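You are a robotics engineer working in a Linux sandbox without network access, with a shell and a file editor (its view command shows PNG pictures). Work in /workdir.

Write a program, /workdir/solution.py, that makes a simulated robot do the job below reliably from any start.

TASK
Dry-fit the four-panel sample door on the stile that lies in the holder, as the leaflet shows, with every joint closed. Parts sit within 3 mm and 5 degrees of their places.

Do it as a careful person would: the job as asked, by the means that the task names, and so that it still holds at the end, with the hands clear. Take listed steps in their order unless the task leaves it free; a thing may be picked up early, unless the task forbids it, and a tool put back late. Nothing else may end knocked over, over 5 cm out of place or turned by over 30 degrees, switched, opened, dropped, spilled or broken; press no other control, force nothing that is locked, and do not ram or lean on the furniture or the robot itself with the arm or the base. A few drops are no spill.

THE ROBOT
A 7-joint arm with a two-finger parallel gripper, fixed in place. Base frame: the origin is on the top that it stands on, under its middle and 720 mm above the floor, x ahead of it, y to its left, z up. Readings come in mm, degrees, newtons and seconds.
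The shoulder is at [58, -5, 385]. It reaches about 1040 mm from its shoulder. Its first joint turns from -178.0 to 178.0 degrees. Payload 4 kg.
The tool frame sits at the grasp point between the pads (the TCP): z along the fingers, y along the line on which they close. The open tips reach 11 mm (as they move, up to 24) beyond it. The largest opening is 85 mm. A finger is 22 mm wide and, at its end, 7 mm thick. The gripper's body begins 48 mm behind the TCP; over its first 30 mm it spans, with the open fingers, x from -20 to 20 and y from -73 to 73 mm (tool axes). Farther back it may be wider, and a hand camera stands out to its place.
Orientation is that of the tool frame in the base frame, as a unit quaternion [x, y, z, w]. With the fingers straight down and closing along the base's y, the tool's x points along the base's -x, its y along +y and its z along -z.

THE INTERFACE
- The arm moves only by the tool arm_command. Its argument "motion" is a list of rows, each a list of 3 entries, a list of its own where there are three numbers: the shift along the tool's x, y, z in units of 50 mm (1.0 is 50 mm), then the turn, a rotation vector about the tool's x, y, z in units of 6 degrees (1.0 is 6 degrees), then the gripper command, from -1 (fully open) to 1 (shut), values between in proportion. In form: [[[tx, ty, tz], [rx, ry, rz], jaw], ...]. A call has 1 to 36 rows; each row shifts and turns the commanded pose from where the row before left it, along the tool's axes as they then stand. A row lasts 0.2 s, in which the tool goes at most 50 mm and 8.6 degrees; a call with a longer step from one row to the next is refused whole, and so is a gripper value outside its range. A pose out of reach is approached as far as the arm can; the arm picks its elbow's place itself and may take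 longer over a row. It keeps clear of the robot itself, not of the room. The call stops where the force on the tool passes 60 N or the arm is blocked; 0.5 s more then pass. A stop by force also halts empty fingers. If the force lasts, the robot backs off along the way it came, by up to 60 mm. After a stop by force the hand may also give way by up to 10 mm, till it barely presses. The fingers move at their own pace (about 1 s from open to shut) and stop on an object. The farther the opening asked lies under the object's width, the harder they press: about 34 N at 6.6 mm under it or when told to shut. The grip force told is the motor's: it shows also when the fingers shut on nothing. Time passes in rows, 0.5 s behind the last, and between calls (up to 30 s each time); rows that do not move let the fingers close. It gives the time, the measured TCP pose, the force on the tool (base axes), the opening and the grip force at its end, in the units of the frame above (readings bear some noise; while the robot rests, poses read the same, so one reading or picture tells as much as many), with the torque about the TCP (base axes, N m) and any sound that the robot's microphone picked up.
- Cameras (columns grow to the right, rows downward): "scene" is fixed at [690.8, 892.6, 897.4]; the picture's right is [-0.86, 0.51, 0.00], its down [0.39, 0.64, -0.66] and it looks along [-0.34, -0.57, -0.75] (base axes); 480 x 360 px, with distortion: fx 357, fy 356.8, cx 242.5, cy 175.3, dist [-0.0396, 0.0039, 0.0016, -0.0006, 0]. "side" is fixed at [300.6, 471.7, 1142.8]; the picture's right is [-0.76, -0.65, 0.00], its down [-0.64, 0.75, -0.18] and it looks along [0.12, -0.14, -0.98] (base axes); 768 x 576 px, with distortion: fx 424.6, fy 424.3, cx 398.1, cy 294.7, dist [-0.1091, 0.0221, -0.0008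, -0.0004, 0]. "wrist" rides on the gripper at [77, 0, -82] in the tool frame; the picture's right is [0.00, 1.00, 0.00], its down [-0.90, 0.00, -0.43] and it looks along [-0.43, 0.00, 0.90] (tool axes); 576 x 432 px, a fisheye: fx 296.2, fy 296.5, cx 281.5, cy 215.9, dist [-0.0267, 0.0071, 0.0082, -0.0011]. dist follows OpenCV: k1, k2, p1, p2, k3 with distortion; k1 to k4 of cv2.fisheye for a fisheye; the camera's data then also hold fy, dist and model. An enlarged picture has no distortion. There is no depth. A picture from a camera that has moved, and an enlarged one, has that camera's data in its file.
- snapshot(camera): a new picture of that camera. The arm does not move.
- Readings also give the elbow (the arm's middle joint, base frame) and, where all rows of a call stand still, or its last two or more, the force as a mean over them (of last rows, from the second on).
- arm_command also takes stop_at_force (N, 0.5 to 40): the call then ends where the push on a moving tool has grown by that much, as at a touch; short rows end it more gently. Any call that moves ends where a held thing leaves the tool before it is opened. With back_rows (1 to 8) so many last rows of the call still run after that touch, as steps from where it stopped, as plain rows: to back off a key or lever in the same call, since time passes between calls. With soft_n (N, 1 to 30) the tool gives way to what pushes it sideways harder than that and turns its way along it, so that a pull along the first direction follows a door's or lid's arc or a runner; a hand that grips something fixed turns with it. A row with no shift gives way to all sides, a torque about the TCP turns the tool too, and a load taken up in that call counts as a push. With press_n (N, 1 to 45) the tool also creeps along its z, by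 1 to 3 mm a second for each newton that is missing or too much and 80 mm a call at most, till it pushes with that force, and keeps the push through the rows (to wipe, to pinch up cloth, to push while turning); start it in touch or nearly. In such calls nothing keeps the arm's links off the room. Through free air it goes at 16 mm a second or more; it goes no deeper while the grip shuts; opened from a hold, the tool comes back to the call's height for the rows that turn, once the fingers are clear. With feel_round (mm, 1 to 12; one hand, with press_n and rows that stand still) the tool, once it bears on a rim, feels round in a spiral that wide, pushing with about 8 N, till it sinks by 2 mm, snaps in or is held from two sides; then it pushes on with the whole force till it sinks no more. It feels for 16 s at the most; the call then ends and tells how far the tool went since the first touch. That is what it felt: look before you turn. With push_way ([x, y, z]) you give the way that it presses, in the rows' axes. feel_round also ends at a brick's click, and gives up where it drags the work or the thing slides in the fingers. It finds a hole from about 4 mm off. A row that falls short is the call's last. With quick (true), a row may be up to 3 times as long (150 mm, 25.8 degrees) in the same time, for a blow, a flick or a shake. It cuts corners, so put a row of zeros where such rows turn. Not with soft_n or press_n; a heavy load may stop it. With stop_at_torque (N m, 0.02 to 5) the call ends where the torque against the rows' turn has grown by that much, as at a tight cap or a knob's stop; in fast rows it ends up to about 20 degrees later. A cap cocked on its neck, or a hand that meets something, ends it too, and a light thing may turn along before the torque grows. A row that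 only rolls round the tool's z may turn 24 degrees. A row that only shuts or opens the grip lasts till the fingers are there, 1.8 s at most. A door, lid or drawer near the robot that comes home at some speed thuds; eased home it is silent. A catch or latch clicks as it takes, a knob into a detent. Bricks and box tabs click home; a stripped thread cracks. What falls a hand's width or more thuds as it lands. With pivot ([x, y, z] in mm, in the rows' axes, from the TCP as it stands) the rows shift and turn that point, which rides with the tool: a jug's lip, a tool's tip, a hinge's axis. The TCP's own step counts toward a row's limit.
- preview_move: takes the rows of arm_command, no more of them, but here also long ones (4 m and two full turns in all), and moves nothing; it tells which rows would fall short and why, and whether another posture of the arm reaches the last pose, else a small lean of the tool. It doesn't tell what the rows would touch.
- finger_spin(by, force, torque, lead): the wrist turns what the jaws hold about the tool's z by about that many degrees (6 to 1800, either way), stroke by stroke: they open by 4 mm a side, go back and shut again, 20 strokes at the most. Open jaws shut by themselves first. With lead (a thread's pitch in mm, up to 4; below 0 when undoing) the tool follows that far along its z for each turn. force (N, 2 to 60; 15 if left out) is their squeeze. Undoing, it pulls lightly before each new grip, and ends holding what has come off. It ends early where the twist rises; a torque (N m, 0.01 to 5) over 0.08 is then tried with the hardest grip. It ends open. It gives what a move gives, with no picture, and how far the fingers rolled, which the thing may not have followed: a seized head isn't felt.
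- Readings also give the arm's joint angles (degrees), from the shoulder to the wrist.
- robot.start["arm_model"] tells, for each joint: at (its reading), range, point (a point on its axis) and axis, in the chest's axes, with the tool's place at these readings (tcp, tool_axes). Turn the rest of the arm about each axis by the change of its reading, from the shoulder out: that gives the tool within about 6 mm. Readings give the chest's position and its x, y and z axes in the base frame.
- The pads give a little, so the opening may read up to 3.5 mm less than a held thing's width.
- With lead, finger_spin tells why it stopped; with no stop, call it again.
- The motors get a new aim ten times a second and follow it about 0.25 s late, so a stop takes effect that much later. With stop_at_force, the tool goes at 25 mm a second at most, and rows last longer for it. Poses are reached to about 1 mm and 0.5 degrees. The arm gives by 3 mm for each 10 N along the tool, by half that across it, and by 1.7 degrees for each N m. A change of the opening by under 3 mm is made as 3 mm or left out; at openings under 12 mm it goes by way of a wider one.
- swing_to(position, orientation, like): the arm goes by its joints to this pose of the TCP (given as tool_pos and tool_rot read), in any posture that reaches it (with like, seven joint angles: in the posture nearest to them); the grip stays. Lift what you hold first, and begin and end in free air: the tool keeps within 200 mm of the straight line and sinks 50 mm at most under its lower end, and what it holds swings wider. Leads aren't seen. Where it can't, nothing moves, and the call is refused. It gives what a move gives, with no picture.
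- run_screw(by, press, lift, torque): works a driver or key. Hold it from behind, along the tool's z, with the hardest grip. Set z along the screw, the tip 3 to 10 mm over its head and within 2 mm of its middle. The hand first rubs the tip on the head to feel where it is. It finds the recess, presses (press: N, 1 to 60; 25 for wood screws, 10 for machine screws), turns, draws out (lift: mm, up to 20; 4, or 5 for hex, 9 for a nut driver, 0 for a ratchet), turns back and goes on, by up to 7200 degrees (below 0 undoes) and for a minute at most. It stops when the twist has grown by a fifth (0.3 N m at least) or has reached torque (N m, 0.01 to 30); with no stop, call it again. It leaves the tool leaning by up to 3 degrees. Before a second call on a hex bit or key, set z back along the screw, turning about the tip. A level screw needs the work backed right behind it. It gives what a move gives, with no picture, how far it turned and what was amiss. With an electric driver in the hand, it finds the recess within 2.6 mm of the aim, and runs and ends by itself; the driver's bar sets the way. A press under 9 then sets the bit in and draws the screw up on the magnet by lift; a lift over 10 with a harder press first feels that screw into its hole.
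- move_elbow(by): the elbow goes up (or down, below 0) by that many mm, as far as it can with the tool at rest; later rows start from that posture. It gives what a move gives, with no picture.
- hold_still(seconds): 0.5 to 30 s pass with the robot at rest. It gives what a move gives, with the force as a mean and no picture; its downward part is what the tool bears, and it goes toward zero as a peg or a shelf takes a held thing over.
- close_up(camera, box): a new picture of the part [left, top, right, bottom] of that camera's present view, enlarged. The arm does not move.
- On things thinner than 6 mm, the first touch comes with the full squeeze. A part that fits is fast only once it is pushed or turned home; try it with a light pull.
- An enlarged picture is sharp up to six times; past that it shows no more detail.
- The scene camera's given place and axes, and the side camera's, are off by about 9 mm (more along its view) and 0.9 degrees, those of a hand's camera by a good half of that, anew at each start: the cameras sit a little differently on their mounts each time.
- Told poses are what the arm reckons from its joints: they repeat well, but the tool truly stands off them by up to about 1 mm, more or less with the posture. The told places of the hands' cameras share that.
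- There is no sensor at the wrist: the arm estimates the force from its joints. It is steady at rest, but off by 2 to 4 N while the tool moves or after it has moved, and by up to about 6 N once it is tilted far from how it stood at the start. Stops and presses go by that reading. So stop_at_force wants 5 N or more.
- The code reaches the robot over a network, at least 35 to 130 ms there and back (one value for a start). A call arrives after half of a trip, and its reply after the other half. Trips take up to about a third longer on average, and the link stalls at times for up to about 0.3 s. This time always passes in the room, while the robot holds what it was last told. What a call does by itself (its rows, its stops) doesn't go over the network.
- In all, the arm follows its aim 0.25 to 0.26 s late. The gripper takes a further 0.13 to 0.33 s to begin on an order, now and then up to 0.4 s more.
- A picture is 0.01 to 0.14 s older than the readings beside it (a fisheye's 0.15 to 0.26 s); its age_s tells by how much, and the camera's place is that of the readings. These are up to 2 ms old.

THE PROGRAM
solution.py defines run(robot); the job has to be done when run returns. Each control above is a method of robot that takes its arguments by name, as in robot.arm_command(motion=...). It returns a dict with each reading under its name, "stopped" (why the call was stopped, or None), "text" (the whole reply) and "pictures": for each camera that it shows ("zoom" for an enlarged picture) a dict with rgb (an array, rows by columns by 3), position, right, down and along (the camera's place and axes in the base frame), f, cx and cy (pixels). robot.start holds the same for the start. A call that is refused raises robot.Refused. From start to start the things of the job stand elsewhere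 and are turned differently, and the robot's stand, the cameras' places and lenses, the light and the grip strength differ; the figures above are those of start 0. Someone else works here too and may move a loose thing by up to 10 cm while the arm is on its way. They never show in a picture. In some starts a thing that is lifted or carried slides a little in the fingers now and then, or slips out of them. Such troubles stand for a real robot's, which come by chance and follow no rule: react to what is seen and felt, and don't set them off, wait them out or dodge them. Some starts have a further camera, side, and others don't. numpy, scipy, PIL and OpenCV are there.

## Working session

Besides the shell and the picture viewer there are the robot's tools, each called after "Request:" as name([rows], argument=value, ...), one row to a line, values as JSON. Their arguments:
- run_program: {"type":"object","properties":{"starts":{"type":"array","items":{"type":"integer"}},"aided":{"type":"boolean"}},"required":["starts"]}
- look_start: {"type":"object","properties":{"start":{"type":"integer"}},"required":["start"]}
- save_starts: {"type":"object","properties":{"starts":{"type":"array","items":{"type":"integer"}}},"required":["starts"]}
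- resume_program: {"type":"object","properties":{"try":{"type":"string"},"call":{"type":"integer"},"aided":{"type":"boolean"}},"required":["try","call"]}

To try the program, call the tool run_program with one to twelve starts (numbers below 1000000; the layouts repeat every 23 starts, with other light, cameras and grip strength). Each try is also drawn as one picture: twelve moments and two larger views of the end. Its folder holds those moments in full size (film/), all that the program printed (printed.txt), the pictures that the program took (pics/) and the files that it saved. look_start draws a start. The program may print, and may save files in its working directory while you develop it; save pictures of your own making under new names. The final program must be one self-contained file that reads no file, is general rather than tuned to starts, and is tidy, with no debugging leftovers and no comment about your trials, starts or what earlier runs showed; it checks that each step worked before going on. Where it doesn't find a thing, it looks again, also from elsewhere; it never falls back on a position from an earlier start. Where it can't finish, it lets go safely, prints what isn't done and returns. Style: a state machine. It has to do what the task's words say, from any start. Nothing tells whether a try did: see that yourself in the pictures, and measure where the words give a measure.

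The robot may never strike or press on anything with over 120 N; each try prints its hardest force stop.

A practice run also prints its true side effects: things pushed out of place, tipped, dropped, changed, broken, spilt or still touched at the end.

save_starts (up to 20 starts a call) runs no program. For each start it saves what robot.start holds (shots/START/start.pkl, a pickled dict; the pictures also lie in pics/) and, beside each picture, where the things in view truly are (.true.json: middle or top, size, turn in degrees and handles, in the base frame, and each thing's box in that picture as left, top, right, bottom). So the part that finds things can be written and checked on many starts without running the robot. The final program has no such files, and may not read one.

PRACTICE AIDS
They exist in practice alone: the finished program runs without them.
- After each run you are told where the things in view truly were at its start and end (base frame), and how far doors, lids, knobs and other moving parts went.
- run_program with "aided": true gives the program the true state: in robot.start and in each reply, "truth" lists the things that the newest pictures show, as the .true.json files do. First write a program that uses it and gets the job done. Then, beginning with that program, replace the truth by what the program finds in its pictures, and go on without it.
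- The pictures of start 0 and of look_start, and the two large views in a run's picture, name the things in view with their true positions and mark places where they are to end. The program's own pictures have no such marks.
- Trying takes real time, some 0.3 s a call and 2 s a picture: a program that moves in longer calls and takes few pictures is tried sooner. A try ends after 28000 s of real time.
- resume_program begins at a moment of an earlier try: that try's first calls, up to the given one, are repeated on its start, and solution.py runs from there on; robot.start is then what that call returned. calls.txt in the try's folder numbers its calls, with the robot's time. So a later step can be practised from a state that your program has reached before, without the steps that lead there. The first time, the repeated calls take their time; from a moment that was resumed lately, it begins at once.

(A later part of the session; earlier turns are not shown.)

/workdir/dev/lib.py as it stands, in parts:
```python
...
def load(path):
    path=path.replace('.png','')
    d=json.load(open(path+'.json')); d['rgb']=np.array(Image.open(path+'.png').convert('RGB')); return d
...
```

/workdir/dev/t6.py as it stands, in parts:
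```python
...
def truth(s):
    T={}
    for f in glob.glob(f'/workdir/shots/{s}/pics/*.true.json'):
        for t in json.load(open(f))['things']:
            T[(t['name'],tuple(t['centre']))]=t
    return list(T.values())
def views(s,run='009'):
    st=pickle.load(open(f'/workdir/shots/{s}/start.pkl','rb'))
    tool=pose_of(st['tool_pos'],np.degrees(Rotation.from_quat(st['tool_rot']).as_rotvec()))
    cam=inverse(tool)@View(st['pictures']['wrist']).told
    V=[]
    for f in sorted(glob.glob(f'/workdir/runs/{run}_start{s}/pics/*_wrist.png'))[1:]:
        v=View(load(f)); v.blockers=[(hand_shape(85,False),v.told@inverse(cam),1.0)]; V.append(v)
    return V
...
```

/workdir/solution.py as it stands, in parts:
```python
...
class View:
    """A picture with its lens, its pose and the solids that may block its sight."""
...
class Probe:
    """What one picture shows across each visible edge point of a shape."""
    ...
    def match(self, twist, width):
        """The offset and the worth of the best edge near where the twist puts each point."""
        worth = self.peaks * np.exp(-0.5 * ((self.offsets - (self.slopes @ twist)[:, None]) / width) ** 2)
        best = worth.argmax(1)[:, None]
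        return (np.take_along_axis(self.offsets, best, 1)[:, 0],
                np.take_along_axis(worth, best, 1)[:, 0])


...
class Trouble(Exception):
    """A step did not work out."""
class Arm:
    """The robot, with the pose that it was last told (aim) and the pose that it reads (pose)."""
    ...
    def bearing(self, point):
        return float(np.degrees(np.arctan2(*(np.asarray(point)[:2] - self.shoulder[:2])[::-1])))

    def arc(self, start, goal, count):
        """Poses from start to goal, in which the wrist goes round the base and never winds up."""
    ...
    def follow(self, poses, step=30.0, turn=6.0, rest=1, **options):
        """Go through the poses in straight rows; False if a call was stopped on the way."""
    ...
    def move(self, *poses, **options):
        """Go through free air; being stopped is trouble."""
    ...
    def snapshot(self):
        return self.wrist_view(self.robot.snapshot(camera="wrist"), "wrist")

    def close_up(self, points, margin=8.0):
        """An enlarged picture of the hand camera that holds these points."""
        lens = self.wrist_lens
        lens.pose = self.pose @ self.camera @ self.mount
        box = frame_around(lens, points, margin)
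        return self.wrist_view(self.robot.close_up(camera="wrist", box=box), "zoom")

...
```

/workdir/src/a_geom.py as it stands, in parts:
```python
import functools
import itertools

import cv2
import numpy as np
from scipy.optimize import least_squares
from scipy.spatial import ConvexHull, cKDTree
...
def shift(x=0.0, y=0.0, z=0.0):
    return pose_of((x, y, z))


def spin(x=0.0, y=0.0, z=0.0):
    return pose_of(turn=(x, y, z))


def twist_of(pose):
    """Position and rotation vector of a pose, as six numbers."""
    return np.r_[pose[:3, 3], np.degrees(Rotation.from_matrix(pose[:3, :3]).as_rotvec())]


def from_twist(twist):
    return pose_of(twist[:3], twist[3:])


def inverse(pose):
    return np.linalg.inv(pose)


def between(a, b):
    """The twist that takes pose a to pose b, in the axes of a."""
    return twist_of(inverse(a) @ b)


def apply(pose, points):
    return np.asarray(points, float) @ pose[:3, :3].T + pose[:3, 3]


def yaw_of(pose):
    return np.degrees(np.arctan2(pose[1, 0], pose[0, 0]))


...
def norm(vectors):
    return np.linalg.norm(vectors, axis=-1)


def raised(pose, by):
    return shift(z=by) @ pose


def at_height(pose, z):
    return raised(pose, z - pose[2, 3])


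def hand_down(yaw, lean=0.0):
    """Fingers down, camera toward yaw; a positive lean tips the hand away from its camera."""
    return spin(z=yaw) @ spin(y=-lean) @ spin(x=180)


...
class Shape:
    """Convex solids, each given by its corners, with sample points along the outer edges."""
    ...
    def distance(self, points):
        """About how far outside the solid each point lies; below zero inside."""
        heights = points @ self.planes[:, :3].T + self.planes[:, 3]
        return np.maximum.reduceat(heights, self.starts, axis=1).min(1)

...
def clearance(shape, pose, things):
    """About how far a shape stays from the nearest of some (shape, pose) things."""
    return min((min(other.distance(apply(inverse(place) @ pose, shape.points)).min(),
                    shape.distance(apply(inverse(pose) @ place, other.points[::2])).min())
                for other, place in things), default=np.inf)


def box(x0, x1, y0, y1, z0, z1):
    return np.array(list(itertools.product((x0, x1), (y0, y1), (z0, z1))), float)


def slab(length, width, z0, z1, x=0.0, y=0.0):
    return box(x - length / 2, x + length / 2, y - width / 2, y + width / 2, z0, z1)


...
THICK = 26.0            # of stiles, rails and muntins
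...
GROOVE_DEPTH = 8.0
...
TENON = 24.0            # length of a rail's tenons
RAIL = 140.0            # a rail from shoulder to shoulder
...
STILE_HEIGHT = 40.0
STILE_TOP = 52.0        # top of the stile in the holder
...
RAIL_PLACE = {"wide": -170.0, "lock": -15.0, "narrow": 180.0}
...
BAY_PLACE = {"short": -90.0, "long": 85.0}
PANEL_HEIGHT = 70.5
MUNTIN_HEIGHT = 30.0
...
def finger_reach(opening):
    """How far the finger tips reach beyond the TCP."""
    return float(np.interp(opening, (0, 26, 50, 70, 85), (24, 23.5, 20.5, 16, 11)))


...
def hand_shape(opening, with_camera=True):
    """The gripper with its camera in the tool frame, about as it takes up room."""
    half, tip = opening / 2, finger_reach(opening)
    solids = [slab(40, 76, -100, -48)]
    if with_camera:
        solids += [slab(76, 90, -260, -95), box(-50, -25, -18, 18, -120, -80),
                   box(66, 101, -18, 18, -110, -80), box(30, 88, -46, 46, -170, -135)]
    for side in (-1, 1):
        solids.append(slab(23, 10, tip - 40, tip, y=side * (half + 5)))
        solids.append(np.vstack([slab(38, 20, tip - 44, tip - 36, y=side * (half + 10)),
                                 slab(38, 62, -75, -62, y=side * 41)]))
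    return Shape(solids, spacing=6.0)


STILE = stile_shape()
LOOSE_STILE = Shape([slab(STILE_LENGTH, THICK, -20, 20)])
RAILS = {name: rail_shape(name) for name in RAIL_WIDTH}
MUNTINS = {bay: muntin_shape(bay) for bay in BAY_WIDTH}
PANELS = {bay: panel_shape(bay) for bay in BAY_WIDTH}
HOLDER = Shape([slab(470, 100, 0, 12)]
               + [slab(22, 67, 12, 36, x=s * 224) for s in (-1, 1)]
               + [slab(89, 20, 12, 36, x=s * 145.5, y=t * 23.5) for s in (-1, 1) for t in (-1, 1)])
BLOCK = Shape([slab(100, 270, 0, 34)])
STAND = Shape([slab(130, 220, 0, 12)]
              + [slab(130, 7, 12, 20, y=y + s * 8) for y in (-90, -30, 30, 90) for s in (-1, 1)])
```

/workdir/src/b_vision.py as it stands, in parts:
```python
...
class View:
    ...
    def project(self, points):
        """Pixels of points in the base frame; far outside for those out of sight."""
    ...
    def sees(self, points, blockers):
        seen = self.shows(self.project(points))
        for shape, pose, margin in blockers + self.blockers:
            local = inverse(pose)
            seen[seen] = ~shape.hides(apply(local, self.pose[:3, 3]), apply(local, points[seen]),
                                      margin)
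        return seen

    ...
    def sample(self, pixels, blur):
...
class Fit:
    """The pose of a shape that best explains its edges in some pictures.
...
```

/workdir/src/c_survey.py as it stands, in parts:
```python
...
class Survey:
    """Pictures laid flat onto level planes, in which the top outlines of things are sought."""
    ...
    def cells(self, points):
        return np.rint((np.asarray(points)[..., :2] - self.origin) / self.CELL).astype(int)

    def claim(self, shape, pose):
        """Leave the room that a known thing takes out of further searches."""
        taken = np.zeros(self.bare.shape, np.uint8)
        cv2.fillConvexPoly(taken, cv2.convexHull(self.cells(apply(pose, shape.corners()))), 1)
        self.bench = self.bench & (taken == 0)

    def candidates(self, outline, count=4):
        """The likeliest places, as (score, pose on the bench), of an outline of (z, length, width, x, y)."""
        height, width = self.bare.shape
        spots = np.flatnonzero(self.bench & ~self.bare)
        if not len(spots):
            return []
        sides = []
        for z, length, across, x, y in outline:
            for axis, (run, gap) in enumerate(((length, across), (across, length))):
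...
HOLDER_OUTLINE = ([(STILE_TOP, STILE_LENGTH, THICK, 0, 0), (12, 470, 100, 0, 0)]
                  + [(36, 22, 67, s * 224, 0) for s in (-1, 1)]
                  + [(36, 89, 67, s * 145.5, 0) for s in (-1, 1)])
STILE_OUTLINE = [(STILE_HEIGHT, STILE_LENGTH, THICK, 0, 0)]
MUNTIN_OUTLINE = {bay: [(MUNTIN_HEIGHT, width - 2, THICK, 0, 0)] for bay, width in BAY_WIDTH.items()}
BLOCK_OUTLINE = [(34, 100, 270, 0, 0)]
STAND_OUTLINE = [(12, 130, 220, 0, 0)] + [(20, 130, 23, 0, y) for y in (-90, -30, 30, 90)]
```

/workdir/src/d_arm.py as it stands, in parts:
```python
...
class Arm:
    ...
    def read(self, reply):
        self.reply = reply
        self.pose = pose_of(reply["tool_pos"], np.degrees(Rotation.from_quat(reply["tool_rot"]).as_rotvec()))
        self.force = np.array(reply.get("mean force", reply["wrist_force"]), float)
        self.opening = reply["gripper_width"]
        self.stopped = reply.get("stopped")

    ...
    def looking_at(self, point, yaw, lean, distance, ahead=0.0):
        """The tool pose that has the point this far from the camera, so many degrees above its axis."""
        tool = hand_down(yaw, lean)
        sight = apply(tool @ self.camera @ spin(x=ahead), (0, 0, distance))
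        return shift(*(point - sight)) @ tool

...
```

```bash
cd /workdir; python3 - <<'E'
p='src/a_geom.py'; s=open(p).read()
old=s[s.index('    half, tip = opening / 2, finger_reach(opening)'):s.index('    return Shape(solids, spacing=6.0)')]
new='''    half, tip = opening / 2, finger_reach(opening)
    knuckle = float(np.interp(opening, (0, 40, 85), (63, 67, 73)))
    solids = [slab(40, 76, -100, -48)]
    if with_camera:
        solids += [slab(76, 90, -260, -95), box(-50, -25, -18, 18, -120, -80),
                   box(66, 101, -18, 18, -110, -80), box(30, 88, -46, 46, -170, -135)]
    for side in (-1, 1):
        solids.append(slab(23, 10, tip - 40, tip, y=side * (half + 5)))
        solids.append(np.vstack([slab(38, 20, tip - 44, tip - 36, y=side * (half + 10)),
                                 slab(38, 60, -85, -62, y=side * (knuckle - 30))]))
'''
s=s.replace(old,new)
s=s.replace("import functools\nimport itertools\n","import enum\nimport functools\nimport itertools\n").replace("import least_squares","import least_squares, linear_sum_assignment")
open(p,'w').write(s)
E
cat > src/e_bench.py <<'E'


# ----------------------------------------------------------------------------
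# The parts of the door and where things are on the bench
# ----------------------------------------------------------------------------

class Part:
    """A piece of the door, with its seat in the frame of the stile in the holder."""

    def __init__(self, step, kind, size, shape, x, z):
        self.step, self.kind, self.size, self.shape = step, kind, size, shape
        self.name = f"{size} {kind} (step {step})"
        self.seat = shift(x, 0, z)
        self.reversible = kind in ("panel", "muntin") or size == "lock"
        self.closing_axis = 0 if kind == "rail" else 1
        self.width = 2 * shape.high[self.closing_axis]
        self.pose = None
        self.fitted = False

    def grips(self):
        """Ways to hold it, the best first, as poses of the tool in the part's frame."""
        if self.kind == "rail":
            return [shift(z=RAIL / 2 - 12) @ hand_down(side, lean)
                    for lean in (-28, -18, -8, 4) for side in (-90, 90)]
        ways = [(0, 0), (10, 0), (20, 0), (30, 0)]
        if self.step == 3:
            ways = {"short": [(15, 31), (15, 24), (10, 24), (20, 24), (20, 10), (28, 10)],
                    "long": [(25, 38), (30, 45), (20, 24), (10, 24)]}[self.size]
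        tips = self.shape.high[2] - {"panel": 32, "muntin": 19, "stile": 27}[self.kind]
        return [spin(z=side) @ shift(x, 0, tips) @ hand_down(0, lean) @ shift(z=-finger_reach(self.width))
                for lean, x in ways for side in (0, 180)]


def door_parts():
    """The parts in the order of the leaflet's steps."""
    floor = STILE_HEIGHT / 2 - GROOVE_DEPTH
    core = MUNTIN_HEIGHT - 2 * GROOVE_DEPTH
    parts = [Part(2, "rail", name, RAILS[name], x, (STILE_HEIGHT + RAIL) / 2) for name, x in RAIL_PLACE.items()]
    for step, kind, shapes, z in ((3, "panel", PANELS, floor + PANEL_HEIGHT / 2),
                                  (4, "muntin", MUNTINS, floor + PANEL_HEIGHT + core / 2),
                                  (5, "panel", PANELS, floor + core + 1.5 * PANEL_HEIGHT)):
        parts += [Part(step, kind, bay, shapes[bay], x, z) for bay, x in BAY_PLACE.items()]
    return parts + [Part(6, "stile", "top", LOOSE_STILE, 0, STILE_HEIGHT + RAIL)]


class Bench:
    """What is known of the things on the bench."""

    ON_BENCH = (4, 4, 1.5, 0.2, 0.2, 2)

    def __init__(self):
        self.parts = door_parts()
        self.door = None
        self.racks = {}

    def things(self, *without):
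        """Shapes and poses of all that is known."""
        known = [(STILE, self.door), (HOLDER, at_height(self.door, 0))] + list(self.racks.items())
        known += [(p.shape, p.pose) for p in self.parts if p.pose is not None and p not in without]
        return [thing for thing in known if not any(thing[0] is shape for shape in without)]

    def near(self, point, *without, within=260):
        return [(shape, pose) for shape, pose in self.things(*without)
                if shape.distance(apply(inverse(pose), [point]))[0] < within]

    def loose(self, kind=None):
        return [p for p in self.parts if not p.fitted and kind in (None, p.kind)]

    def find_door(self, views, middle):
        """Find the stile in the holder, and which way round it lies."""
        for _, holder in Survey(views, middle, 400).candidates(HOLDER_OUTLINE, 3):
            fits = [Fit([view], STILE, raised(holder, STILE_TOP - STILE_HEIGHT / 2), (6, 6, 5, 0.5, 0.5, 1),
                        [(HOLDER, holder)]) for view in views]
            fits = [fit for fit in fits if fit.score > 0.85 and fit.count > 300]
            darker = sum(mortise_contrast(fit.views[0], fit.pose) for fit in fits)
            if abs(darker) > 20:
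                x, y, _ = np.mean([fit.pose[:3, 3] for fit in fits], 0)
                self.door = shift(x, y, STILE_TOP - STILE_HEIGHT / 2) @ spin(z=yaw_of(holder) + 180 * (darker < 0))
                return True
        return False

    def find_loose_parts(self, views):
        """Find every part that is not yet in the door; those that don't show are left without a pose."""
        for part in self.loose():
            part.pose = None
        self.racks = {}
        survey = Survey(views, self.door[:3, 3], 700)
        survey.claim(HOLDER, self.door)
        for kind, rack, outline, slots, z in (("rail", BLOCK, BLOCK_OUTLINE, (-100, 0, 100), 104),
                                              ("panel", STAND, STAND_OUTLINE, (-90, -30, 30, 90), 47.25)):
            pose = self.best_place(survey, rack, [p for _, p in survey.candidates(outline, 3)], 0.6)
            if pose is not None:
                self.racks[rack] = pose
                self.share_out(views, self.loose(kind), [pose @ shift(0, y, z) for y in slots])
        for part in self.loose("stile") + self.loose("muntin")[::-1]:
            height = 2 * part.shape.high[2]
            outline = STILE_OUTLINE if part.kind == "stile" else MUNTIN_OUTLINE[part.size]
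            places = [raised(p, height / 2) for _, p in survey.candidates(outline, 12)
                      if survey.stands_free(part.shape, p)]
            part.pose = self.best_place(survey, part.shape, places[:4], 0.75)

    def best_place(self, survey, shape, places, least):
        fits = [Fit(survey.views, shape, pose, self.ON_BENCH, self.near(pose[:3, 3])) for pose in places]
        best = max(fits, key=lambda fit: fit.score + fit.support[:2].min(), default=None)
        note("place", [(round(f.score, 2), f.support[:2].round(2)) for f in fits])
        if best is None or best.score < least:
            return None
        survey.claim(shape, best.pose)
        return best.pose

    def share_out(self, views, parts, slots):
        """Tell which of the parts stands in which slot of a rack."""
        if not parts:
            return
        fits = {shape: [Fit(views, shape, slot, (1.5, 1.5, 1, 0.7, 0.7, 0.7), self.near(slot[:3, 3]))
                        for slot in slots] for shape in {part.shape for part in parts}}
        scores = np.array([[(fit.score + fit.support[0]) / 2 for fit in fits[part.shape]] for part in parts])
        note("slots", scores.round(2).tolist())
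        for i, j in zip(*linear_sum_assignment(-scores)):
            if scores[i, j] > 0.5:
                parts[i].pose = fits[parts[i].shape][j].pose


def mortise_contrast(view, stile):
    """How much darker the groove is where only this way round would have mortises."""
    x = np.r_[np.linspace(-166, -152, 6), np.linspace(-28, -4, 10)]
    points = [apply(stile, np.column_stack([side * x, 0 * x, 0 * x + 12])) for side in (1, -1)]
    seen = view.sees(points[0], []) & view.sees(points[1], [])
    if not seen.any():
        return 0.0
    mortise, groove = (view.sample(view.project(p[seen]), 0.7).mean() for p in points)
    return float(groove - mortise)
E
python3 - <<'E'
p='/workdir/src/c_survey.py'; s=open(p).read()
s=s.replace('''    def candidates(self, outline, count=4):''','''    def stands_free(self, shape, pose):
        """Whether the bench shows round most of a place, and not within it."""
        rim = np.array([(x, y, 0) for x in np.linspace(-1, 1, 9) for y in (-1, 1)] + [(-1, 0, 0), (1, 0, 0)])
        shares = []
        for points in (rim * (shape.high + 9), rim * (shape.high - 7)):
            columns, rows = np.clip(self.cells(apply(pose, points)), 0, len(self.bare) - 1).T
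            shares.append(self.bare[rows, columns].mean())
        return shares[0] > 0.4 and shares[1] < 0.3

    def candidates(self, outline, count=4):''')
open(p,'w').write(s)
E
cat >> dev/lib.py <<'E'
def note(*a): print(*a)
E
cat > dev/t9.py <<'E'
exec(open('/workdir/dev/t6.py').read().split("if __name__")[0])
for s in map(int,sys.argv[1:]):
    T=truth(s); V=views(s); t0=time.time()
    d=[t for t in T if t['name']=='door stile' and t['tilt']==0][0]
    B=Bench(); print(s,B.find_door(V,d['centre']),twist_of(B.door),d['centre'])
    B.find_loose_parts(V)
    print([ (p.size[0]+p.kind[0], None if p.pose is None else min((round(norm(p.pose[:3,3]-t['centre'])),t['name'][:7]) for t in T)) for p in B.parts], time.time()-t0)
E
python3 dev/t9.py 0 1 2 3 5 6 8 9 10 2>&1 | sed 's/array//g' | cut -c1-260
```

```text
0 True [267.78 268.23  32.     0.     0.    90.  ] [265.0, 270.0, 32.0]
place [(0.86, ([0.96, 0.65])), (0.76, ([0.88, 0.59])), (0.82, ([0.94, 0.6 ]))]
slots [[0.75, 0.59, 0.81], [0.89, 0.66, 0.71], [0.65, 0.81, 0.56]]
place [(0.74, ([0.86, 0.72])), (0.74, ([0.86, 0.72])), (0.74, ([0.86, 0.72]))]
slots [[0.8, 0.66, 0.77, 0.46], [0.49, 0.81, 0.52, 0.7], [0.8, 0.66, 0.77, 0.46], [0.49, 0.81, 0.52, 0.7]]
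place [(0.77, ([0.91, 0.8 ])), (0.78, ([0.93, 0.81]))]
place [(0.88, ([0.86, 0.89])), (0.64, ([0.59, 0.64]))]
place [(0.91, ([0.59, 0.97])), (0.44, ([0.47, 0.43]))]
[('wr', (10, 'wide do')), ('lr', (10, 'lock ra')), ('nr', (10, 'narrow ')), ('sp', (9, 'short r')), ('lp', (10, 'long ra')), ('sm', (2, 'short m')), ('lm', (8, 'long mu')), ('sp', (11, 'short r')), ('lp', (10, 'long ra')), ('ts', (8, 'door st'))] 7.54200577735
1 True [260.69 271.25  32.     0.     0.    90.  ] [265.0, 270.0, 32.0]
place [(0.83, ([0.88, 0.67])), (0.71, ([0.82, 0.4 ])), (0.46, ([0.5 , 0.44]))]
slots [[0.7, 0.58, 0.81], [0.79, 0.58, 0.69], [0.68, 0.82, 0.55]]
place [(0.75, ([0.84, 0.74])), (0.55, ([0.66, 0.54])), (0.65, ([0.78, 0.63]))]
slots [[0.86, 0.52, 0.82, 0.59], [0.42, 0.73, 0.45, 0.87], [0.86, 0.52, 0.82, 0.59], [0.42, 0.73, 0.45, 0.87]]
place [(0.77, ([0.85, 0.82]))]
place []
place [(0.37, ([0.27, 0.39]))]
[('wr', (8, 'wide do')), ('lr', (8, 'lock ra')), ('nr', (9, 'narrow ')), ('sp', (7, 'short r')), ('lp', (7, 'long ra')), ('sm', None), ('lm', None), ('sp', (8, 'short r')), ('lp', (7, 'long ra')), ('ts', (7, 'door st'))] 6.686622142791748
2 True [303.8  -64.19  32.     0.     0.    45.  ] [308.0, -67.0, 32.0]
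place [(0.73, ([0.85, 0.44])), (0.68, ([0.75, 0.53])), (0.71, ([0.79, 0.58]))]
slots [[0.28, 0.29, 0.35], [0.37, 0.26, 0.35], [0.31, 0.34, 0.26]]
place [(0.73, ([0.89, 0.69])), (0.74, ([0.89, 0.7 ])), (0.62, ([0.78, 0.58]))]
slots [[0.92, 0.55, 0.86, 0.49], [0.5, 0.85, 0.43, 0.84], [0.92, 0.55, 0.86, 0.49], [0.5, 0.85, 0.43, 0.84]]
place [(0.84, ([0.77, 0.88]))]
place [(0.77, ([0.92, 0.78])), (0.42, ([0.65, 0.41])), (0.4, ([0.51, 0.4 ]))]
place [(0.48, ([0.82, 0.44])), (0.93, ([0.84, 0.95])), (0.46, ([0.43, 0.46])), (0.34, ([0.35, 0.35]))]
[('wr', None), ('lr', None), ('nr', None), ('sp', (11, 'short r')), ('lp', (10, 'long ra')), ('sm', (9, 'short m')), ('lm', (8, 'long mu')), ('sp', (12, 'short r')), ('lp', (9, 'long ra')), ('ts', (8, 'door st'))] 7.139689207077026
3 True [260.6  269.48  32.     0.     0.    90.  ] [265.0, 270.0, 32.0]
place [(0.83, ([0.92, 0.69])), (0.7, ([0.86, 0.43])), (0.71, ([0.81, 0.49]))]
slots [[0.71, 0.59, 0.82], [0.84, 0.63, 0.71], [0.74, 0.81, 0.68]]
place [(0.73, ([0.85, 0.71])), (0.51, ([0.78, 0.45])), (0.57, ([0.78, 0.54]))]
slots [[0.85, 0.53, 0.77, 0.66], [0.37, 0.79, 0.49, 0.83], [0.85, 0.53, 0.77, 0.66], [0.37, 0.79, 0.49, 0.83]]
place [(0.77, ([0.59, 0.82])), (0.38, ([0.56, 0.36])), (0.61, ([0.23, 0.66]))]
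place [(0.78, ([0.84, 0.79])), (0.48, ([0.46, 0.5 ])), (0.47, ([0.36, 0.5 ]))]
place [(0.78, ([0.82, 0.82])), (0.41, ([0.33, 0.43]))]
[('wr', (11, 'wide do')), ('lr', (10, 'lock ra')), ('nr', (9, 'narrow ')), ('sp', (7, 'short r')), ('lp', (7, 'long ra')), ('sm', (7, 'short m')), ('lm', (7, 'long mu')), ('sp', (6, 'short r')), ('lp', (6, 'long ra')), ('ts', (7, 'door st'))] 7.216117382049560
5 True [310.99 -62.74  32.     0.     0.    45.  ] [308.0, -67.0, 32.0]
place [(0.78, ([0.83, 0.67])), (0.71, ([0.78, 0.5 ])), (0.58, ([0.73, 0.36]))]
slots [[0.77, 0.61, 0.93], [0.87, 0.51, 0.57], [0.67, 0.84, 0.52]]
place [(0.7, ([0.84, 0.68])), (0.72, ([0.83, 0.7 ])), (0.59, ([0.76, 0.54]))]
slots [[0.83, 0.62, 0.75, 0.6], [0.61, 0.81, 0.46, 0.73], [0.83, 0.62, 0.75, 0.6], [0.61, 0.81, 0.46, 0.73]]
place []
place [(0.4, ([0.58, 0.37])), (0.73, ([0.82, 0.7 ]))]
place [(0.8, ([0.86, 0.77])), (0.42, ([0.49, 0.39])), (0.43, ([0.51, 0.43])), (0.4, ([0.44, 0.39]))]
[('wr', (7, 'wide do')), ('lr', (6, 'lock ra')), ('nr', (7, 'narrow ')), ('sp', (6, 'short r')), ('lp', (6, 'long ra')), ('sm', (6, 'short m')), ('lm', None), ('sp', (6, 'short r')), ('lp', (7, 'long ra')), ('ts', None)] 7.037192344665527
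6 True [263.68 267.07  32.     0.     0.    90.  ] [265.0, 270.0, 32.0]
place [(0.79, ([0.89, 0.57])), (0.72, ([0.83, 0.45])), (0.66, ([0.76, 0.4 ]))]
slots [[0.77, 0.34, 0.91], [0.74, 0.59, 0.81], [0.7, 0.84, 0.65]]
place [(0.7, ([0.66, 0.72])), (0.71, ([0.48, 0.72])), (0.63, ([0.53, 0.63]))]
slots [[0.76, 0.54, 0.68, 0.62], [0.5, 0.71, 0.44, 0.67], [0.76, 0.54, 0.68, 0.62], [0.5, 0.71, 0.44, 0.67]]
place [(0.6, ([0.92, 0.61])), (0.52, ([0.37, 0.55])), (0.64, ([0.93, 0.65])), (0.53, ([0.32, 0.56]))]
place [(0.9, ([0.57, 0.94])), (0.5, ([0.26, 0.52])), (0.39, ([0.47, 0.4 ])), (0.46, ([0.4 , 0.46]))]
place [(0.48, ([0.41, 0.48])), (0.37, ([0.52, 0.36])), (0.92, ([0.66, 0.97])), (0.46, ([0.45, 0.43]))]
[('wr', (5, 'wide do')), ('lr', (8, 'lock ra')), ('nr', (6, 'narrow ')), ('sp', (6, 'short r')), ('lp', (8, 'long ra')), ('sm', (13, 'short m')), ('lm', (15, 'long mu')), ('sp', (6, 'short r')), ('lp', (7, 'long ra')), ('ts', None)] 8.60907244682312
8 True [260.77 272.57  32.     0.     0.    90.  ] [265.0, 270.0, 32.0]
place [(0.77, ([0.85, 0.6 ])), (0.69, ([0.77, 0.54])), (0.5, ([0.54, 0.45]))]
slots [[0.67, 0.56, 0.69], [0.77, 0.58, 0.72], [0.67, 0.76, 0.61]]
place [(0.74, ([0.88, 0.69])), (0.59, ([0.62, 0.6 ])), (0.59, ([0.79, 0.55]))]
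slots [[0.8, 0.4, 0.72, 0.58], [0.38, 0.75, 0.43, 0.87], [0.8, 0.4, 0.72, 0.58], [0.38, 0.75, 0.43, 0.87]]
place [(0.75, ([0.96, 0.79])), (0.68, ([0.35, 0.75])), (0.58, ([0.35, 0.63]))]
place [(0.87, ([0.88, 0.88])), (0.68, ([0.51, 0.66])), (0.48, ([0.24, 0.52])), (0.47, ([0.39, 0.5 ]))]
place [(0.91, ([0.89, 0.93]))]
[('wr', (9, 'wide do')), ('lr', (11, 'lock ra')), ('nr', (8, 'narrow ')), ('sp', (8, 'short r')), ('lp', (7, 'long ra')), ('sm', (8, 'short m')), ('lm', (8, 'long mu')), ('sp', (7, 'short r')), ('lp', (6, 'long ra')), ('ts', (9, 'door st'))] 7.887508869171143
9 True [266.63 217.95  32.     0.     0.    90.  ] [265.0, 220.0, 32.0]
place [(0.87, ([0.9, 0.8])), (0.45, ([0.42, 0.45])), (0.75, ([0.85, 0.5 ]))]
slots [[0.76, 0.49, 0.91], [0.9, 0.51, 0.66], [0.78, 0.85, 0.5]]
place [(0.81, ([0.88, 0.8 ])), (0.67, ([0.85, 0.63])), (0.64, ([0.77, 0.62]))]
slots [[0.9, 0.6, 0.86, 0.66], [0.49, 0.87, 0.48, 0.87], [0.9, 0.6, 0.86, 0.66], [0.49, 0.87, 0.48, 0.87]]
place [(0.92, ([0.98, 0.94])), (0.85, ([0.36, 0.9 ])), (0.78, ([0.36, 0.81])), (0.85, ([0.32, 0.9 ]))]
place [(0.97, ([0.92, 0.97])), (0.42, ([0.3 , 0.44])), (0.59, ([0.46, 0.6 ]))]
place [(0.93, ([0.91, 0.92])), (0.45, ([0.36, 0.45]))]
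[('wr', (3, 'wide do')), ('lr', (1, 'lock ra')), ('nr', (3, 'narrow ')), ('sp', (5, 'short r')), ('lp', (5, 'long ra')), ('sm', (4, 'short m')), ('lm', (4, 'long mu')), ('sp', (4, 'short r')), ('lp', (4, 'long ra')), ('ts', (3, 'door st'))] 7.529512643814087
10 True [263.53 275.49  32.     0.     0.    90.  ] [265.0, 270.0, 32.0]
place [(0.85, ([0.92, 0.67])), (0.74, ([0.89, 0.43])), (0.72, ([0.86, 0.38]))]
slots [[0.69, 0.45, 0.75], [0.82, 0.67, 0.66], [0.56, 0.89, 0.62]]
place [(0.75, ([0.88, 0.72])), (0.72, ([0.87, 0.68])), (0.58, ([0.81, 0.52]))]
slots [[0.86, 0.48, 0.89, 0.69], [0.46, 0.81, 0.53, 0.87], [0.86, 0.48, 0.89, 0.69], [0.46, 0.81, 0.53, 0.87]]
place [(0.69, ([0.98, 0.72])), (0.59, ([0.7 , 0.57]))]
place [(0.81, ([0.87, 0.81])), (0.39, ([0.32, 0.41])), (0.4, ([0.3 , 0.44])), (0.46, ([0.4 , 0.48]))]
place [(0.85, ([0.89, 0.87])), (0.4, ([0.3 , 0.43])), (0.4, ([0.29, 0.44]))]
[('wr', (6, 'wide do')), ('lr', (6, 'lock ra')), ('nr', (6, 'narrow ')), ('sp', (8, 'short r')), ('lp', (8, 'long ra')), ('sm', (8, 'short m')), ('lm', (7, 'long mu')), ('sp', (7, 'short r')), ('lp', (8, 'long ra')), ('ts', None)] 7.67851710319519
```

```bash
cd /workdir; cat > src/f_job.py <<'E'


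# ----------------------------------------------------------------------------
# The job
# ----------------------------------------------------------------------------

State = enum.Enum("State", "FIND_DOOR CALIBRATE SURVEY CHOOSE APPROACH GRASP CARRY INSERT RELEASE "
                           "INSPECT PRESS CLEAR END")


class Job:
    """The state machine: each state is the method of that name and returns the next state."""

    CLEAR_HEIGHT = 250.0
    TOUCH = 10.0

    def __init__(self, robot):
        self.robot = robot
        self.arm = Arm(robot)
        self.bench = Bench()
        self.views = []
        self.part = None
        self.held = None
        self.tries = collections.Counter()

    def run(self):
        state = State.FIND_DOOR
        while state is not State.END:
            note("==", state.name, self.part.name if self.part else "", self.arm.reply["t"])
            self.tries[state, self.part] += 1
            if self.tries[state, self.part] > 4:
                print("too many")
                return
            try:
                state = getattr(self, state.name.lower())()
            except Trouble as trouble:
                print("trouble", trouble)
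                return

    # -- getting about

    def travel(self, goal, **options):
        """Go up, over everything on the bench and down to the goal."""
        def high(tool):
            lowest = apply(tool, np.vstack(hand_shape(round(self.arm.opening)).solids))[:, 2].min()
            if self.held is not None:
                lowest = min(lowest, apply(tool @ self.held, self.part.shape.corners())[:, 2].min())
            return raised(tool, max(0.0, self.CLEAR_HEIGHT - lowest))

        if high(self.arm.aim)[2, 3] > self.arm.aim[2, 3] + 1:
            self.arm.move(high(self.arm.aim), rest=0)
        self.arm.move(*self.arm.arc(high(goal)), goal, **options)

    def overlook(self, point):
        """A picture of the bench round a point, from high up."""
        arm, yaw = self.arm, self.arm.bearing(point)
        middle = np.r_[point[:2], 0] + 40 * spin(z=yaw)[:3, 0]
        self.travel(max((arm.looking_at(middle, yaw, lean, 500, 25 - lean) for lean in (12, 20, 28)),
                        key=lambda tool: min(arm.room(tool), 10)), step=45)
        return arm.snapshot()

    def measure(self, views, shape, guess, spread, *without, pivot=(0, 0, 0)):
        """Fit a shape among the other things."""
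        others = self.bench.near(guess[:3, 3], shape if shape is STILE else None, *without)
        fit = Fit(views, shape, guess, spread, others, pivot)
        note("   fit", between(guess, fit.pose).round(2), "sup", fit.support.round(2), "seen", fit.seen.round(),
             "score", round(fit.score, 2), fit=fit)
        return fit

    # -- states

    def find_door(self):
        fixed = [View(picture) for name, picture in self.robot.start["pictures"].items() if name == "scene"]
        for _, holder in Survey(fixed).candidates(HOLDER_OUTLINE, 3):
            self.views = [self.overlook(apply(holder, (x, 0, 0))) for x in (-120, 120)]
            if self.bench.find_door(self.views, holder[:3, 3]):
                return State.CALIBRATE
        raise Trouble("the holder was not found")

    def calibrate(self):
        arm, bench = self.arm, self.bench
        sightings = []
        for x, turn, lean in ((180, -80, 10), (180, 0, 25), (180, 80, 10), (-170, 80, 10), (-170, 0, -15), (-170, -80, 10)):
            point = apply(bench.door, (x, 0, 20))
            yaw = arm.bearing(point) + turn
            tool = max((arm.looking_at(point, yaw, lean + extra, 330, 0) for extra in (0, -12, 12, -24)),
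                       key=lambda tool: min(arm.room(tool), 8))
            self.travel(tool, step=45)
            view = arm.close_up(apply(bench.door, slab(90, 30, 0, 20, x)))
            fit = self.measure([view], STILE, bench.door, (5, 5, 5, 1, 1, 1), pivot=(x, 0, 20))
            if fit.score > 0.6:
                sightings.append((view, fit))
        arm.mount, bench.door, worst = calibrate(sightings, bench.door)
        note("mount", twist_of(arm.mount).round(2), "door", twist_of(bench.door).round(2), worst)
        return State.SURVEY

    def survey(self):
        views = [self.overlook(apply(self.bench.door, (x, -40, 0))) for x in (-380, -170, 0, 170, 380)]
        self.bench.find_loose_parts(views)
        note([(p.name, None if p.pose is None else twist_of(p.pose).round(1).tolist()) for p in self.bench.parts])
        return State.CHOOSE

    def choose(self):
        loose = self.bench.loose()
        if not loose:
            return State.CLEAR
        due = [part for part in loose if part.step == loose[0].step]
        if any(part.pose is None for part in due):
            return State.SURVEY
        self.part = max(due, key=lambda part: norm(part.pose[:2, 3]) if part.kind == "rail" else 0)
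        return State.APPROACH

    def plan(self):
        """Choose the grip, the way round in the seat and how far above it the hand must let go."""
        part, arm, bench = self.part, self.arm, self.bench
        self.opening = min(part.width + (24 if part.kind == "rail" else 16), 85)
        hand = hand_shape(round(self.opening))
        seat = bench.door @ part.seat
        around_pick, around_seat = bench.near(part.pose[:3, 3], part), bench.near(seat[:3, 3], part)
        options = []
        for rank, grip in enumerate(part.grips()):
            tool = part.pose @ grip
            room = arm.room(tool, raised(tool, 80), at_height(tool, 400))
            if room < 2 or clearance(hand, tool, around_pick) < 1:
                continue
            for turned in (seat, seat @ spin(z=180))[:1 + part.reversible]:
                for drop in range(0, 44, 3) if part.step == 3 else (0,):
                    tool = raised(turned, drop) @ grip
                    least = min(room, arm.room(tool, raised(tool, 60)))
                    if least >= 2 and clearance(hand, tool, around_seat) > 3:
                        options.append((drop + 2 * (rank // 2) - 0.4 * min(least, 20), len(options), grip, turned, drop, least, rank))
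                        break
        if not options:
            raise Trouble("no grip is within reach")
        _, _, self.grip, self.seat, self.drop, least, rank = min(options)
        note("plan rank", rank, "drop", self.drop, "room", round(least))

    def approach(self):
        part, arm = self.part, self.arm
        self.plan()
        arm.jaw = 1 - 2 * self.opening / 85
        above = raised(part.pose @ self.grip, 75)
        if part.kind != "rail":
            above = raised(above, 75 if part.kind != "stile" else 260)
            sight = apply(above @ arm.camera, (0, 0, 0)) - part.pose[:3, 3]
            above = shift(*(-0.7 * sight[:2])) @ above
        self.travel(above)
        corners = apply(part.pose, part.shape.corners())
        fit = self.measure([arm.close_up(corners, 14)], part.shape, part.pose, (3, 3, 0.7, 0.5, 0.3, 1.5), part)
        if fit.score < 0.55:
            return State.SURVEY
        part.pose = fit.pose
        return State.GRASP

    def grasp(self):
        part, arm = self.part, self.arm
        tool = part.pose @ self.grip
        arm.move(at_height(tool, arm.aim[2, 3]), raised(tool, 60))
        fit = self.measure([arm.close_up(apply(part.pose, part.shape.corners()))], part.shape, part.pose,
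                           (1, 1, 0.5, 0.3, 0.2, 0.5), part)
        part.pose = fit.pose
        tool = part.pose @ self.grip
        arm.move(raised(tool, 50), tool, step=10, stop_at_force=self.TOUCH)
        arm.grip(0)
        note("opening", arm.opening, "force", arm.force, "off", between(tool, arm.pose).round(2))
        if not part.width - 4.5 < arm.opening < part.width + 2:
            raise Trouble("the grip missed")
        self.held = inverse(arm.pose) @ part.pose
        self.look_in_hand()
        arm.move(raised(arm.aim, 35), step=5, stop_at_force=20)
        return State.CARRY

    def look_in_hand(self, views=None):
        part, arm = self.part, self.arm
        pose = arm.pose @ self.held
        spread = (0.6, 2, 2, 1.5, 0.4, 0.5) if part.kind == "rail" else (2, 0.5, 2, 0.4, 1.5, 0.4)
        views = views or [arm.close_up(apply(pose, part.shape.corners()))]
        fit = self.measure(views, part.shape, pose, spread, part, pivot=self.grip[:3, 3])
        part.pose = fit.pose
        self.held = inverse(arm.pose) @ fit.pose
        note("   in hand", twist_of(self.grip @ self.held).round(2))

    def entry_height(self):
        """How far above its seat the part first meets the door."""
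        part = self.part
        top = STILE_HEIGHT / 2 + (0 if part.kind == "rail" else RAIL + TENON)
        return top - part.seat[2, 3] - part.shape.low[2]

    def carry(self):
        part, arm, bench = self.part, self.arm, self.bench
        turn = inverse(bench.door @ part.seat) @ self.seat
        hover = raised(self.seat, self.entry_height() + 10)
        if part.kind == "rail":
            self.travel(hover @ inverse(self.held))
            for _ in range(3):
                x = part.seat[0, 3]
                views = [arm.close_up(apply(bench.door, slab(part.width + 30, THICK, 10, 70, x))),
                         arm.close_up(apply(arm.pose @ self.held, part.shape.corners()))]
                self.look_in_hand(views)
                door = self.measure(views, STILE, bench.door, (1, 1, 0.3, 0.1, 0.05, 0.3), pivot=(x, 0, 20)).pose
                self.seat = door @ part.seat @ turn
                if self.line_up() < 0.4:
                    break
        else:
            self.travel(raised(hover, 10) @ shift(y=60) @ inverse(self.held))
            self.look_in_hand()
            self.seat = self.between_rails() @ turn
            arm.move(raised(self.seat, self.entry_height() + 10) @ inverse(self.held))
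            self.line_up()
        return State.INSERT

    def between_rails(self):
        """The part's seat, as the tops of the rails give it."""
        part, arm, bench = self.part, self.arm, self.bench
        names = {"short": ("wide", "lock"), "long": ("lock", "narrow"), "top": ("wide", "lock", "narrow")}[part.size]
        offsets = []
        for rail in bench.parts[:3]:
            if rail.size in names:
                view = arm.close_up(apply(rail.pose, slab(rail.width, THICK, 40, 94)))
                fit = self.measure([view], rail.shape, rail.pose, (1, 1, 0.3, 0.3, 0.3, 0.5), rail, pivot=(0, 0, 70))
                if fit.count > 30:
                    offsets.append(apply(inverse(bench.door) @ fit.pose, (0, 0, 80)) - (rail.seat[0, 3], 0, 0))
                    offsets[-1][2] = rail.seat[0, 3]
        note("   rail tops", np.round(offsets, 2).tolist())
        dx, dy, x = np.array(offsets).T
        slope, middle = np.polyfit(x - part.seat[0, 3], dy, 1) if len(x) > 1 else (0, dy[0])
        return bench.door @ part.seat @ shift(dx.mean(), middle) @ spin(z=np.degrees(slope))

    def line_up(self):
        """Bring the lower end of the held part over its seat; tells how far off it was."""
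        part, arm = self.part, self.arm
        foot = shift(z=part.shape.low[2])
        goal = raised(self.seat, self.entry_height() + 6)
        first = None
        for _ in range(4):
            error = between(arm.pose @ self.held @ foot, goal @ foot)
            note("   line up", error.round(2))
            off = max(norm(error[:2]), np.radians(abs(error[5])) * part.shape.high[0])
            first = off if first is None else first
            if off < 0.3 and norm(error[3:5]) < 0.4:
                break
            step = arm.pose @ self.held @ foot @ from_twist(error) @ inverse(arm.pose @ self.held @ foot)
            arm.follow([step @ arm.aim], step=10, rest=2)
        return first

    def height(self):
        return (self.arm.pose @ self.held)[2, 3] - self.seat[2, 3]

    def insert(self):
        arm = self.arm
        arm.follow([raised(arm.aim, self.drop - self.height() - (0 if self.drop else 3))], step=5, stop_at_force=self.TOUCH)
        note("height", round(self.height(), 2), "force", arm.force, arm.stopped, between(self.seat, arm.pose @ self.held).round(2))
        if self.height() > self.drop + 2:
            arm.follow([raised(arm.aim, self.entry_height() + 8 - self.height())], step=5)
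            return State.CARRY
        return State.RELEASE

    def release(self):
        part, arm = self.part, self.arm
        arm.grip(self.opening)
        self.held, part.fitted, part.pose = None, True, self.bench.door @ part.seat
        arm.move(raised(arm.aim, 60), step=10)
        return State.INSPECT

    def inspect(self):
        part, arm, bench = self.part, self.arm, self.bench
        seat = bench.door @ part.seat
        yaw = yaw_of(seat) - 90
        self.travel(max((arm.looking_at(seat[:3, 3], yaw + side, lean, 330, 10) for lean in (-30, -20) for side in (0, 180)),
                        key=lambda tool: min(arm.room(tool), 10)))
        fit = self.measure([arm.close_up(apply(seat, part.shape.corners()), 14)], part.shape, seat, (1, 0.5, 4, 0.4, 1, 0.3), part)
        part.pose = fit.pose
        return State.CHOOSE

    def clear(self):
        self.travel(raised(self.arm.aim, 60))
        return State.END


def run(robot):
    Job(robot).run()
E
sed -i 's/^import enum/import collections\nimport enum/' src/a_geom.py
cat > dev/note.py <<'E'


_n=[0]
np.set_printoptions(precision=2,suppress=True,linewidth=200)
def note(*a,fit=None):
    if fit is not None:
        _n[0]+=1; a=a+('#%d'%_n[0],)
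        ims=[]
        for view in fit.views:
            im=view.rgb.astype(np.uint8).copy()
            p=Probe(view,fit.shape,fit.pose,fit.others,4)
            if len(p.index):
                off,w=p.match(np.zeros(6),1.0)
                for uv,ww in zip(p.pixels,w): cv2.circle(im,tuple(np.rint(uv).astype(int)),1,(0,0,255) if ww>0.2 else (255,0,0),-1)
            ims.append(cv2.copyMakeBorder(im,0,max(0,600-im.shape[0]),0,0,cv2.BORDER_CONSTANT)[:600])
        cv2.imwrite('fit%03d.jpg'%_n[0],np.hstack(ims)[...,::-1])
    print(*a)
E
cat > build.sh <<'E'
cd /workdir; cat src/[a-z]_*.py dev/note.py "$@" > solution.py; python3 -m pyflakes solution.py 2>/dev/null; python3 -c "import solution"
E
sh build.sh; grep -n "def follow" -A3 solution.py | head -3; python3 -c "
import pickle;s=pickle.load(open('shots/0/start.pkl','rb'));print(s.keys())"
```

```text
686:    def follow(self, poses, step=30.0, turn=6.0, rest=1, **options):
687-        """Go through the poses in straight rows; False if a call was stopped on the way."""
688-        rows, last = [], self.aim
dict_keys(['stopped', 'text', 't', 'tool_pos', 'tool_rot', 'wrist_force', 'torque', 'gripper_width', 'grasp_force', 'joint angles', 'elbow', 'chest position', 'chest axes', 'pictures', 'arm_model'])
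```

Request:
run_program(starts=[0])

```text
start 0: the program ran to its end; ended at 302 s after 178 calls; force stops 0; side effects: pd panel short1 is still touched; picture: runs/010_start0/film.png
truly, at the start (base frame, mm): door stile middle [368.0, 292.0, 20.0], turned 93.0 degrees; wide door rail middle [223.0, -103.0, 104.0], turned 92.0 degrees; lock rail middle [423.0, -96.0, 104.0], turned 92.0 degrees; narrow door rail middle [323.0, -99.0, 104.0], turned 92.0 degrees; short raised panel middle [395.0, 632.0, 47.0], turned 101.0 degrees; short raised panel middle [277.0, 609.0, 47.0], turned 101.0 degrees; short muntin middle [433.0, 411.0, 15.0], turned 85.0 degrees; long raised panel middle [336.0, 621.0, 47.0], turned 101.0 degrees; long raised panel middle [218.0, 597.0, 47.0], turned 101.0 degrees; long muntin middle [428.0, 190.0, 15.0], turned 95.0 degrees; door stile middle [265.0, 270.0, 32.0], turned 90.0 degrees; rail block middle [323.0, -99.0, 17.0], turned 92.0 degrees
truly, at the end (base frame, mm): door stile middle [368.0, 292.0, 20.0], turned 93.0 degrees; wide door rail middle [265.0, 99.0, 122.0], turned 90.0 degrees; lock rail middle [265.0, 255.0, 122.0], turned 90.0 degrees; narrow door rail middle [265.0, 450.0, 122.0], turned 90.0 degrees; short raised panel middle [395.0, 633.0, 47.0], turned 101.0 degrees; short raised panel middle [265.0, 176.0, 277.0], turned -91.0 degrees; short muntin middle [433.0, 411.0, 15.0], turned 85.0 degrees; long raised panel middle [336.0, 621.0, 47.0], turned 101.0 degrees; long raised panel middle [218.0, 597.0, 47.0], turned 101.0 degrees; long muntin middle [428.0, 190.0, 15.0], turned 95.0 degrees; door stile middle [265.0, 269.0, 32.0], turned 90.0 degrees; rail block middle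 [323.0, -99.0, 17.0], turned 92.0 degrees
6  0.18] sup [0.9  0.89 0.89 0.85 0.85 0.93] seen [54. 95. 82. 70. 29. 34.] score 0.91 #44
   fit [-0.  0.  0. -0.  0. -0.] sup [0. 0. 0. 0. 0. 0.] seen [0. 0. 0. 0. 0. 0.] score 0.0 #45
   rail tops [[-0.85, 0.51, -170.0]]
   line up [-0.28  0.22 -4.16  0.41  0.2   0.  ]
   line up [ 0.07 -0.71  0.13 -0.31 -0.04 -0.1 ]
   line up [-0.41  0.71 -0.04 -0.39  0.04 -0.11]
   line up [ 0.15 -0.67  0.44  0.1  -0.2   0.45]
== INSERT short panel (step 3) 268.3
height 102.15 force [0.  3.4 0.4] stopped in row 18: the force on the tool changed by as much as was asked; the commanded pose now lies on the row's line, as far along as the tool got [ -3.36   0.45 102.15  -0.26  -0.21   0.1 ]
== CARRY short panel (step 3) 276.4
   fit [-0.85 -0.01  0.16 -0.26  0.59  0.22] sup [0.2  0.54 0.45 0.54 0.16 0.56] seen [ 4. 75. 17. 60.  3. 33.] score 0.51 #46
   in hand [-6.26 -0.87  2.68  0.69  2.3   0.97]
   fit [-0.4   0.01 -0.81 -0.3  -0.04  0.2 ] sup [0.95 0.9  0.9  0.87 0.94 0.95] seen [53. 95. 82. 70. 28. 34.] score 0.92 #47
   fit [-0.  0.  0. -0.  0. -0.] sup [0. 0. 0. 0. 0. 0.] seen [0. 0. 0. 0. 0. 0.] score 0.0 #48
   rail tops [[-0.91, 0.65, -170.0]]
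   line up [ 0.5   0.69 -3.47  0.28 -0.14 -0.36]
   line up [ 0.06 -0.57 -0.1  -0.13  0.19  0.23]
   line up [-0.65  0.02 -0.1  -0.13  0.19  0.23]
   line up [ 0.    0.12  0.47 -0.01 -0.05 -0.08]
== INSERT short panel (step 3) 283.6
height 123.29 force [-0.5  2.6  1.7] stopped in row 14: the force on the tool changed by as much as was asked; the commanded pose now lies on the row's line, as far along as the tool got [ -1.86   1.28 123.29   0.21  -0.02   0.35]
== CARRY short panel (step 3) 290.0
   fit [-1.06 -0.06 -0.82 -0.1   0.21 -0.15] sup [0.23 0.54 0.42 0.54 0.19 0.58] seen [ 4. 76. 16. 60.  3. 33.] score 0.51 #49
   in hand [-7.35 -0.94  1.9   0.59  2.51  0.83]
   fit [-0.36  0.05 -0.91 -0.29 -0.05  0.21] sup [0.93 0.9  0.9  0.86 0.9  0.94] seen [53. 95. 82. 70. 28. 34.] score 0.92 #50
   fit [-0.  0.  0. -0.  0. -0.] sup [0. 0. 0. 0. 0. 0.] seen [0. 0. 0. 0. 0. 0.] score 0.0 #51
   rail tops [[-0.88, 0.69, -170.0]]
   line up [ 0.41  0.82 -4.82  0.23 -0.1   0.26]
   line up [-0.09 -0.2   0.38  0.23 -0.1   0.26]
== INSERT short panel (step 3) 295.0
height 122.0 force [0.7 3.3 1.6] stopped in row 14: the force on the tool changed by as much as was asked; the commanded pose now lies on the row's line, as far along as the tool got [ -3.81   1.22 122.    -0.1    0.43   0.01]
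== CARRY short panel (step 3) 301.4
too many
```

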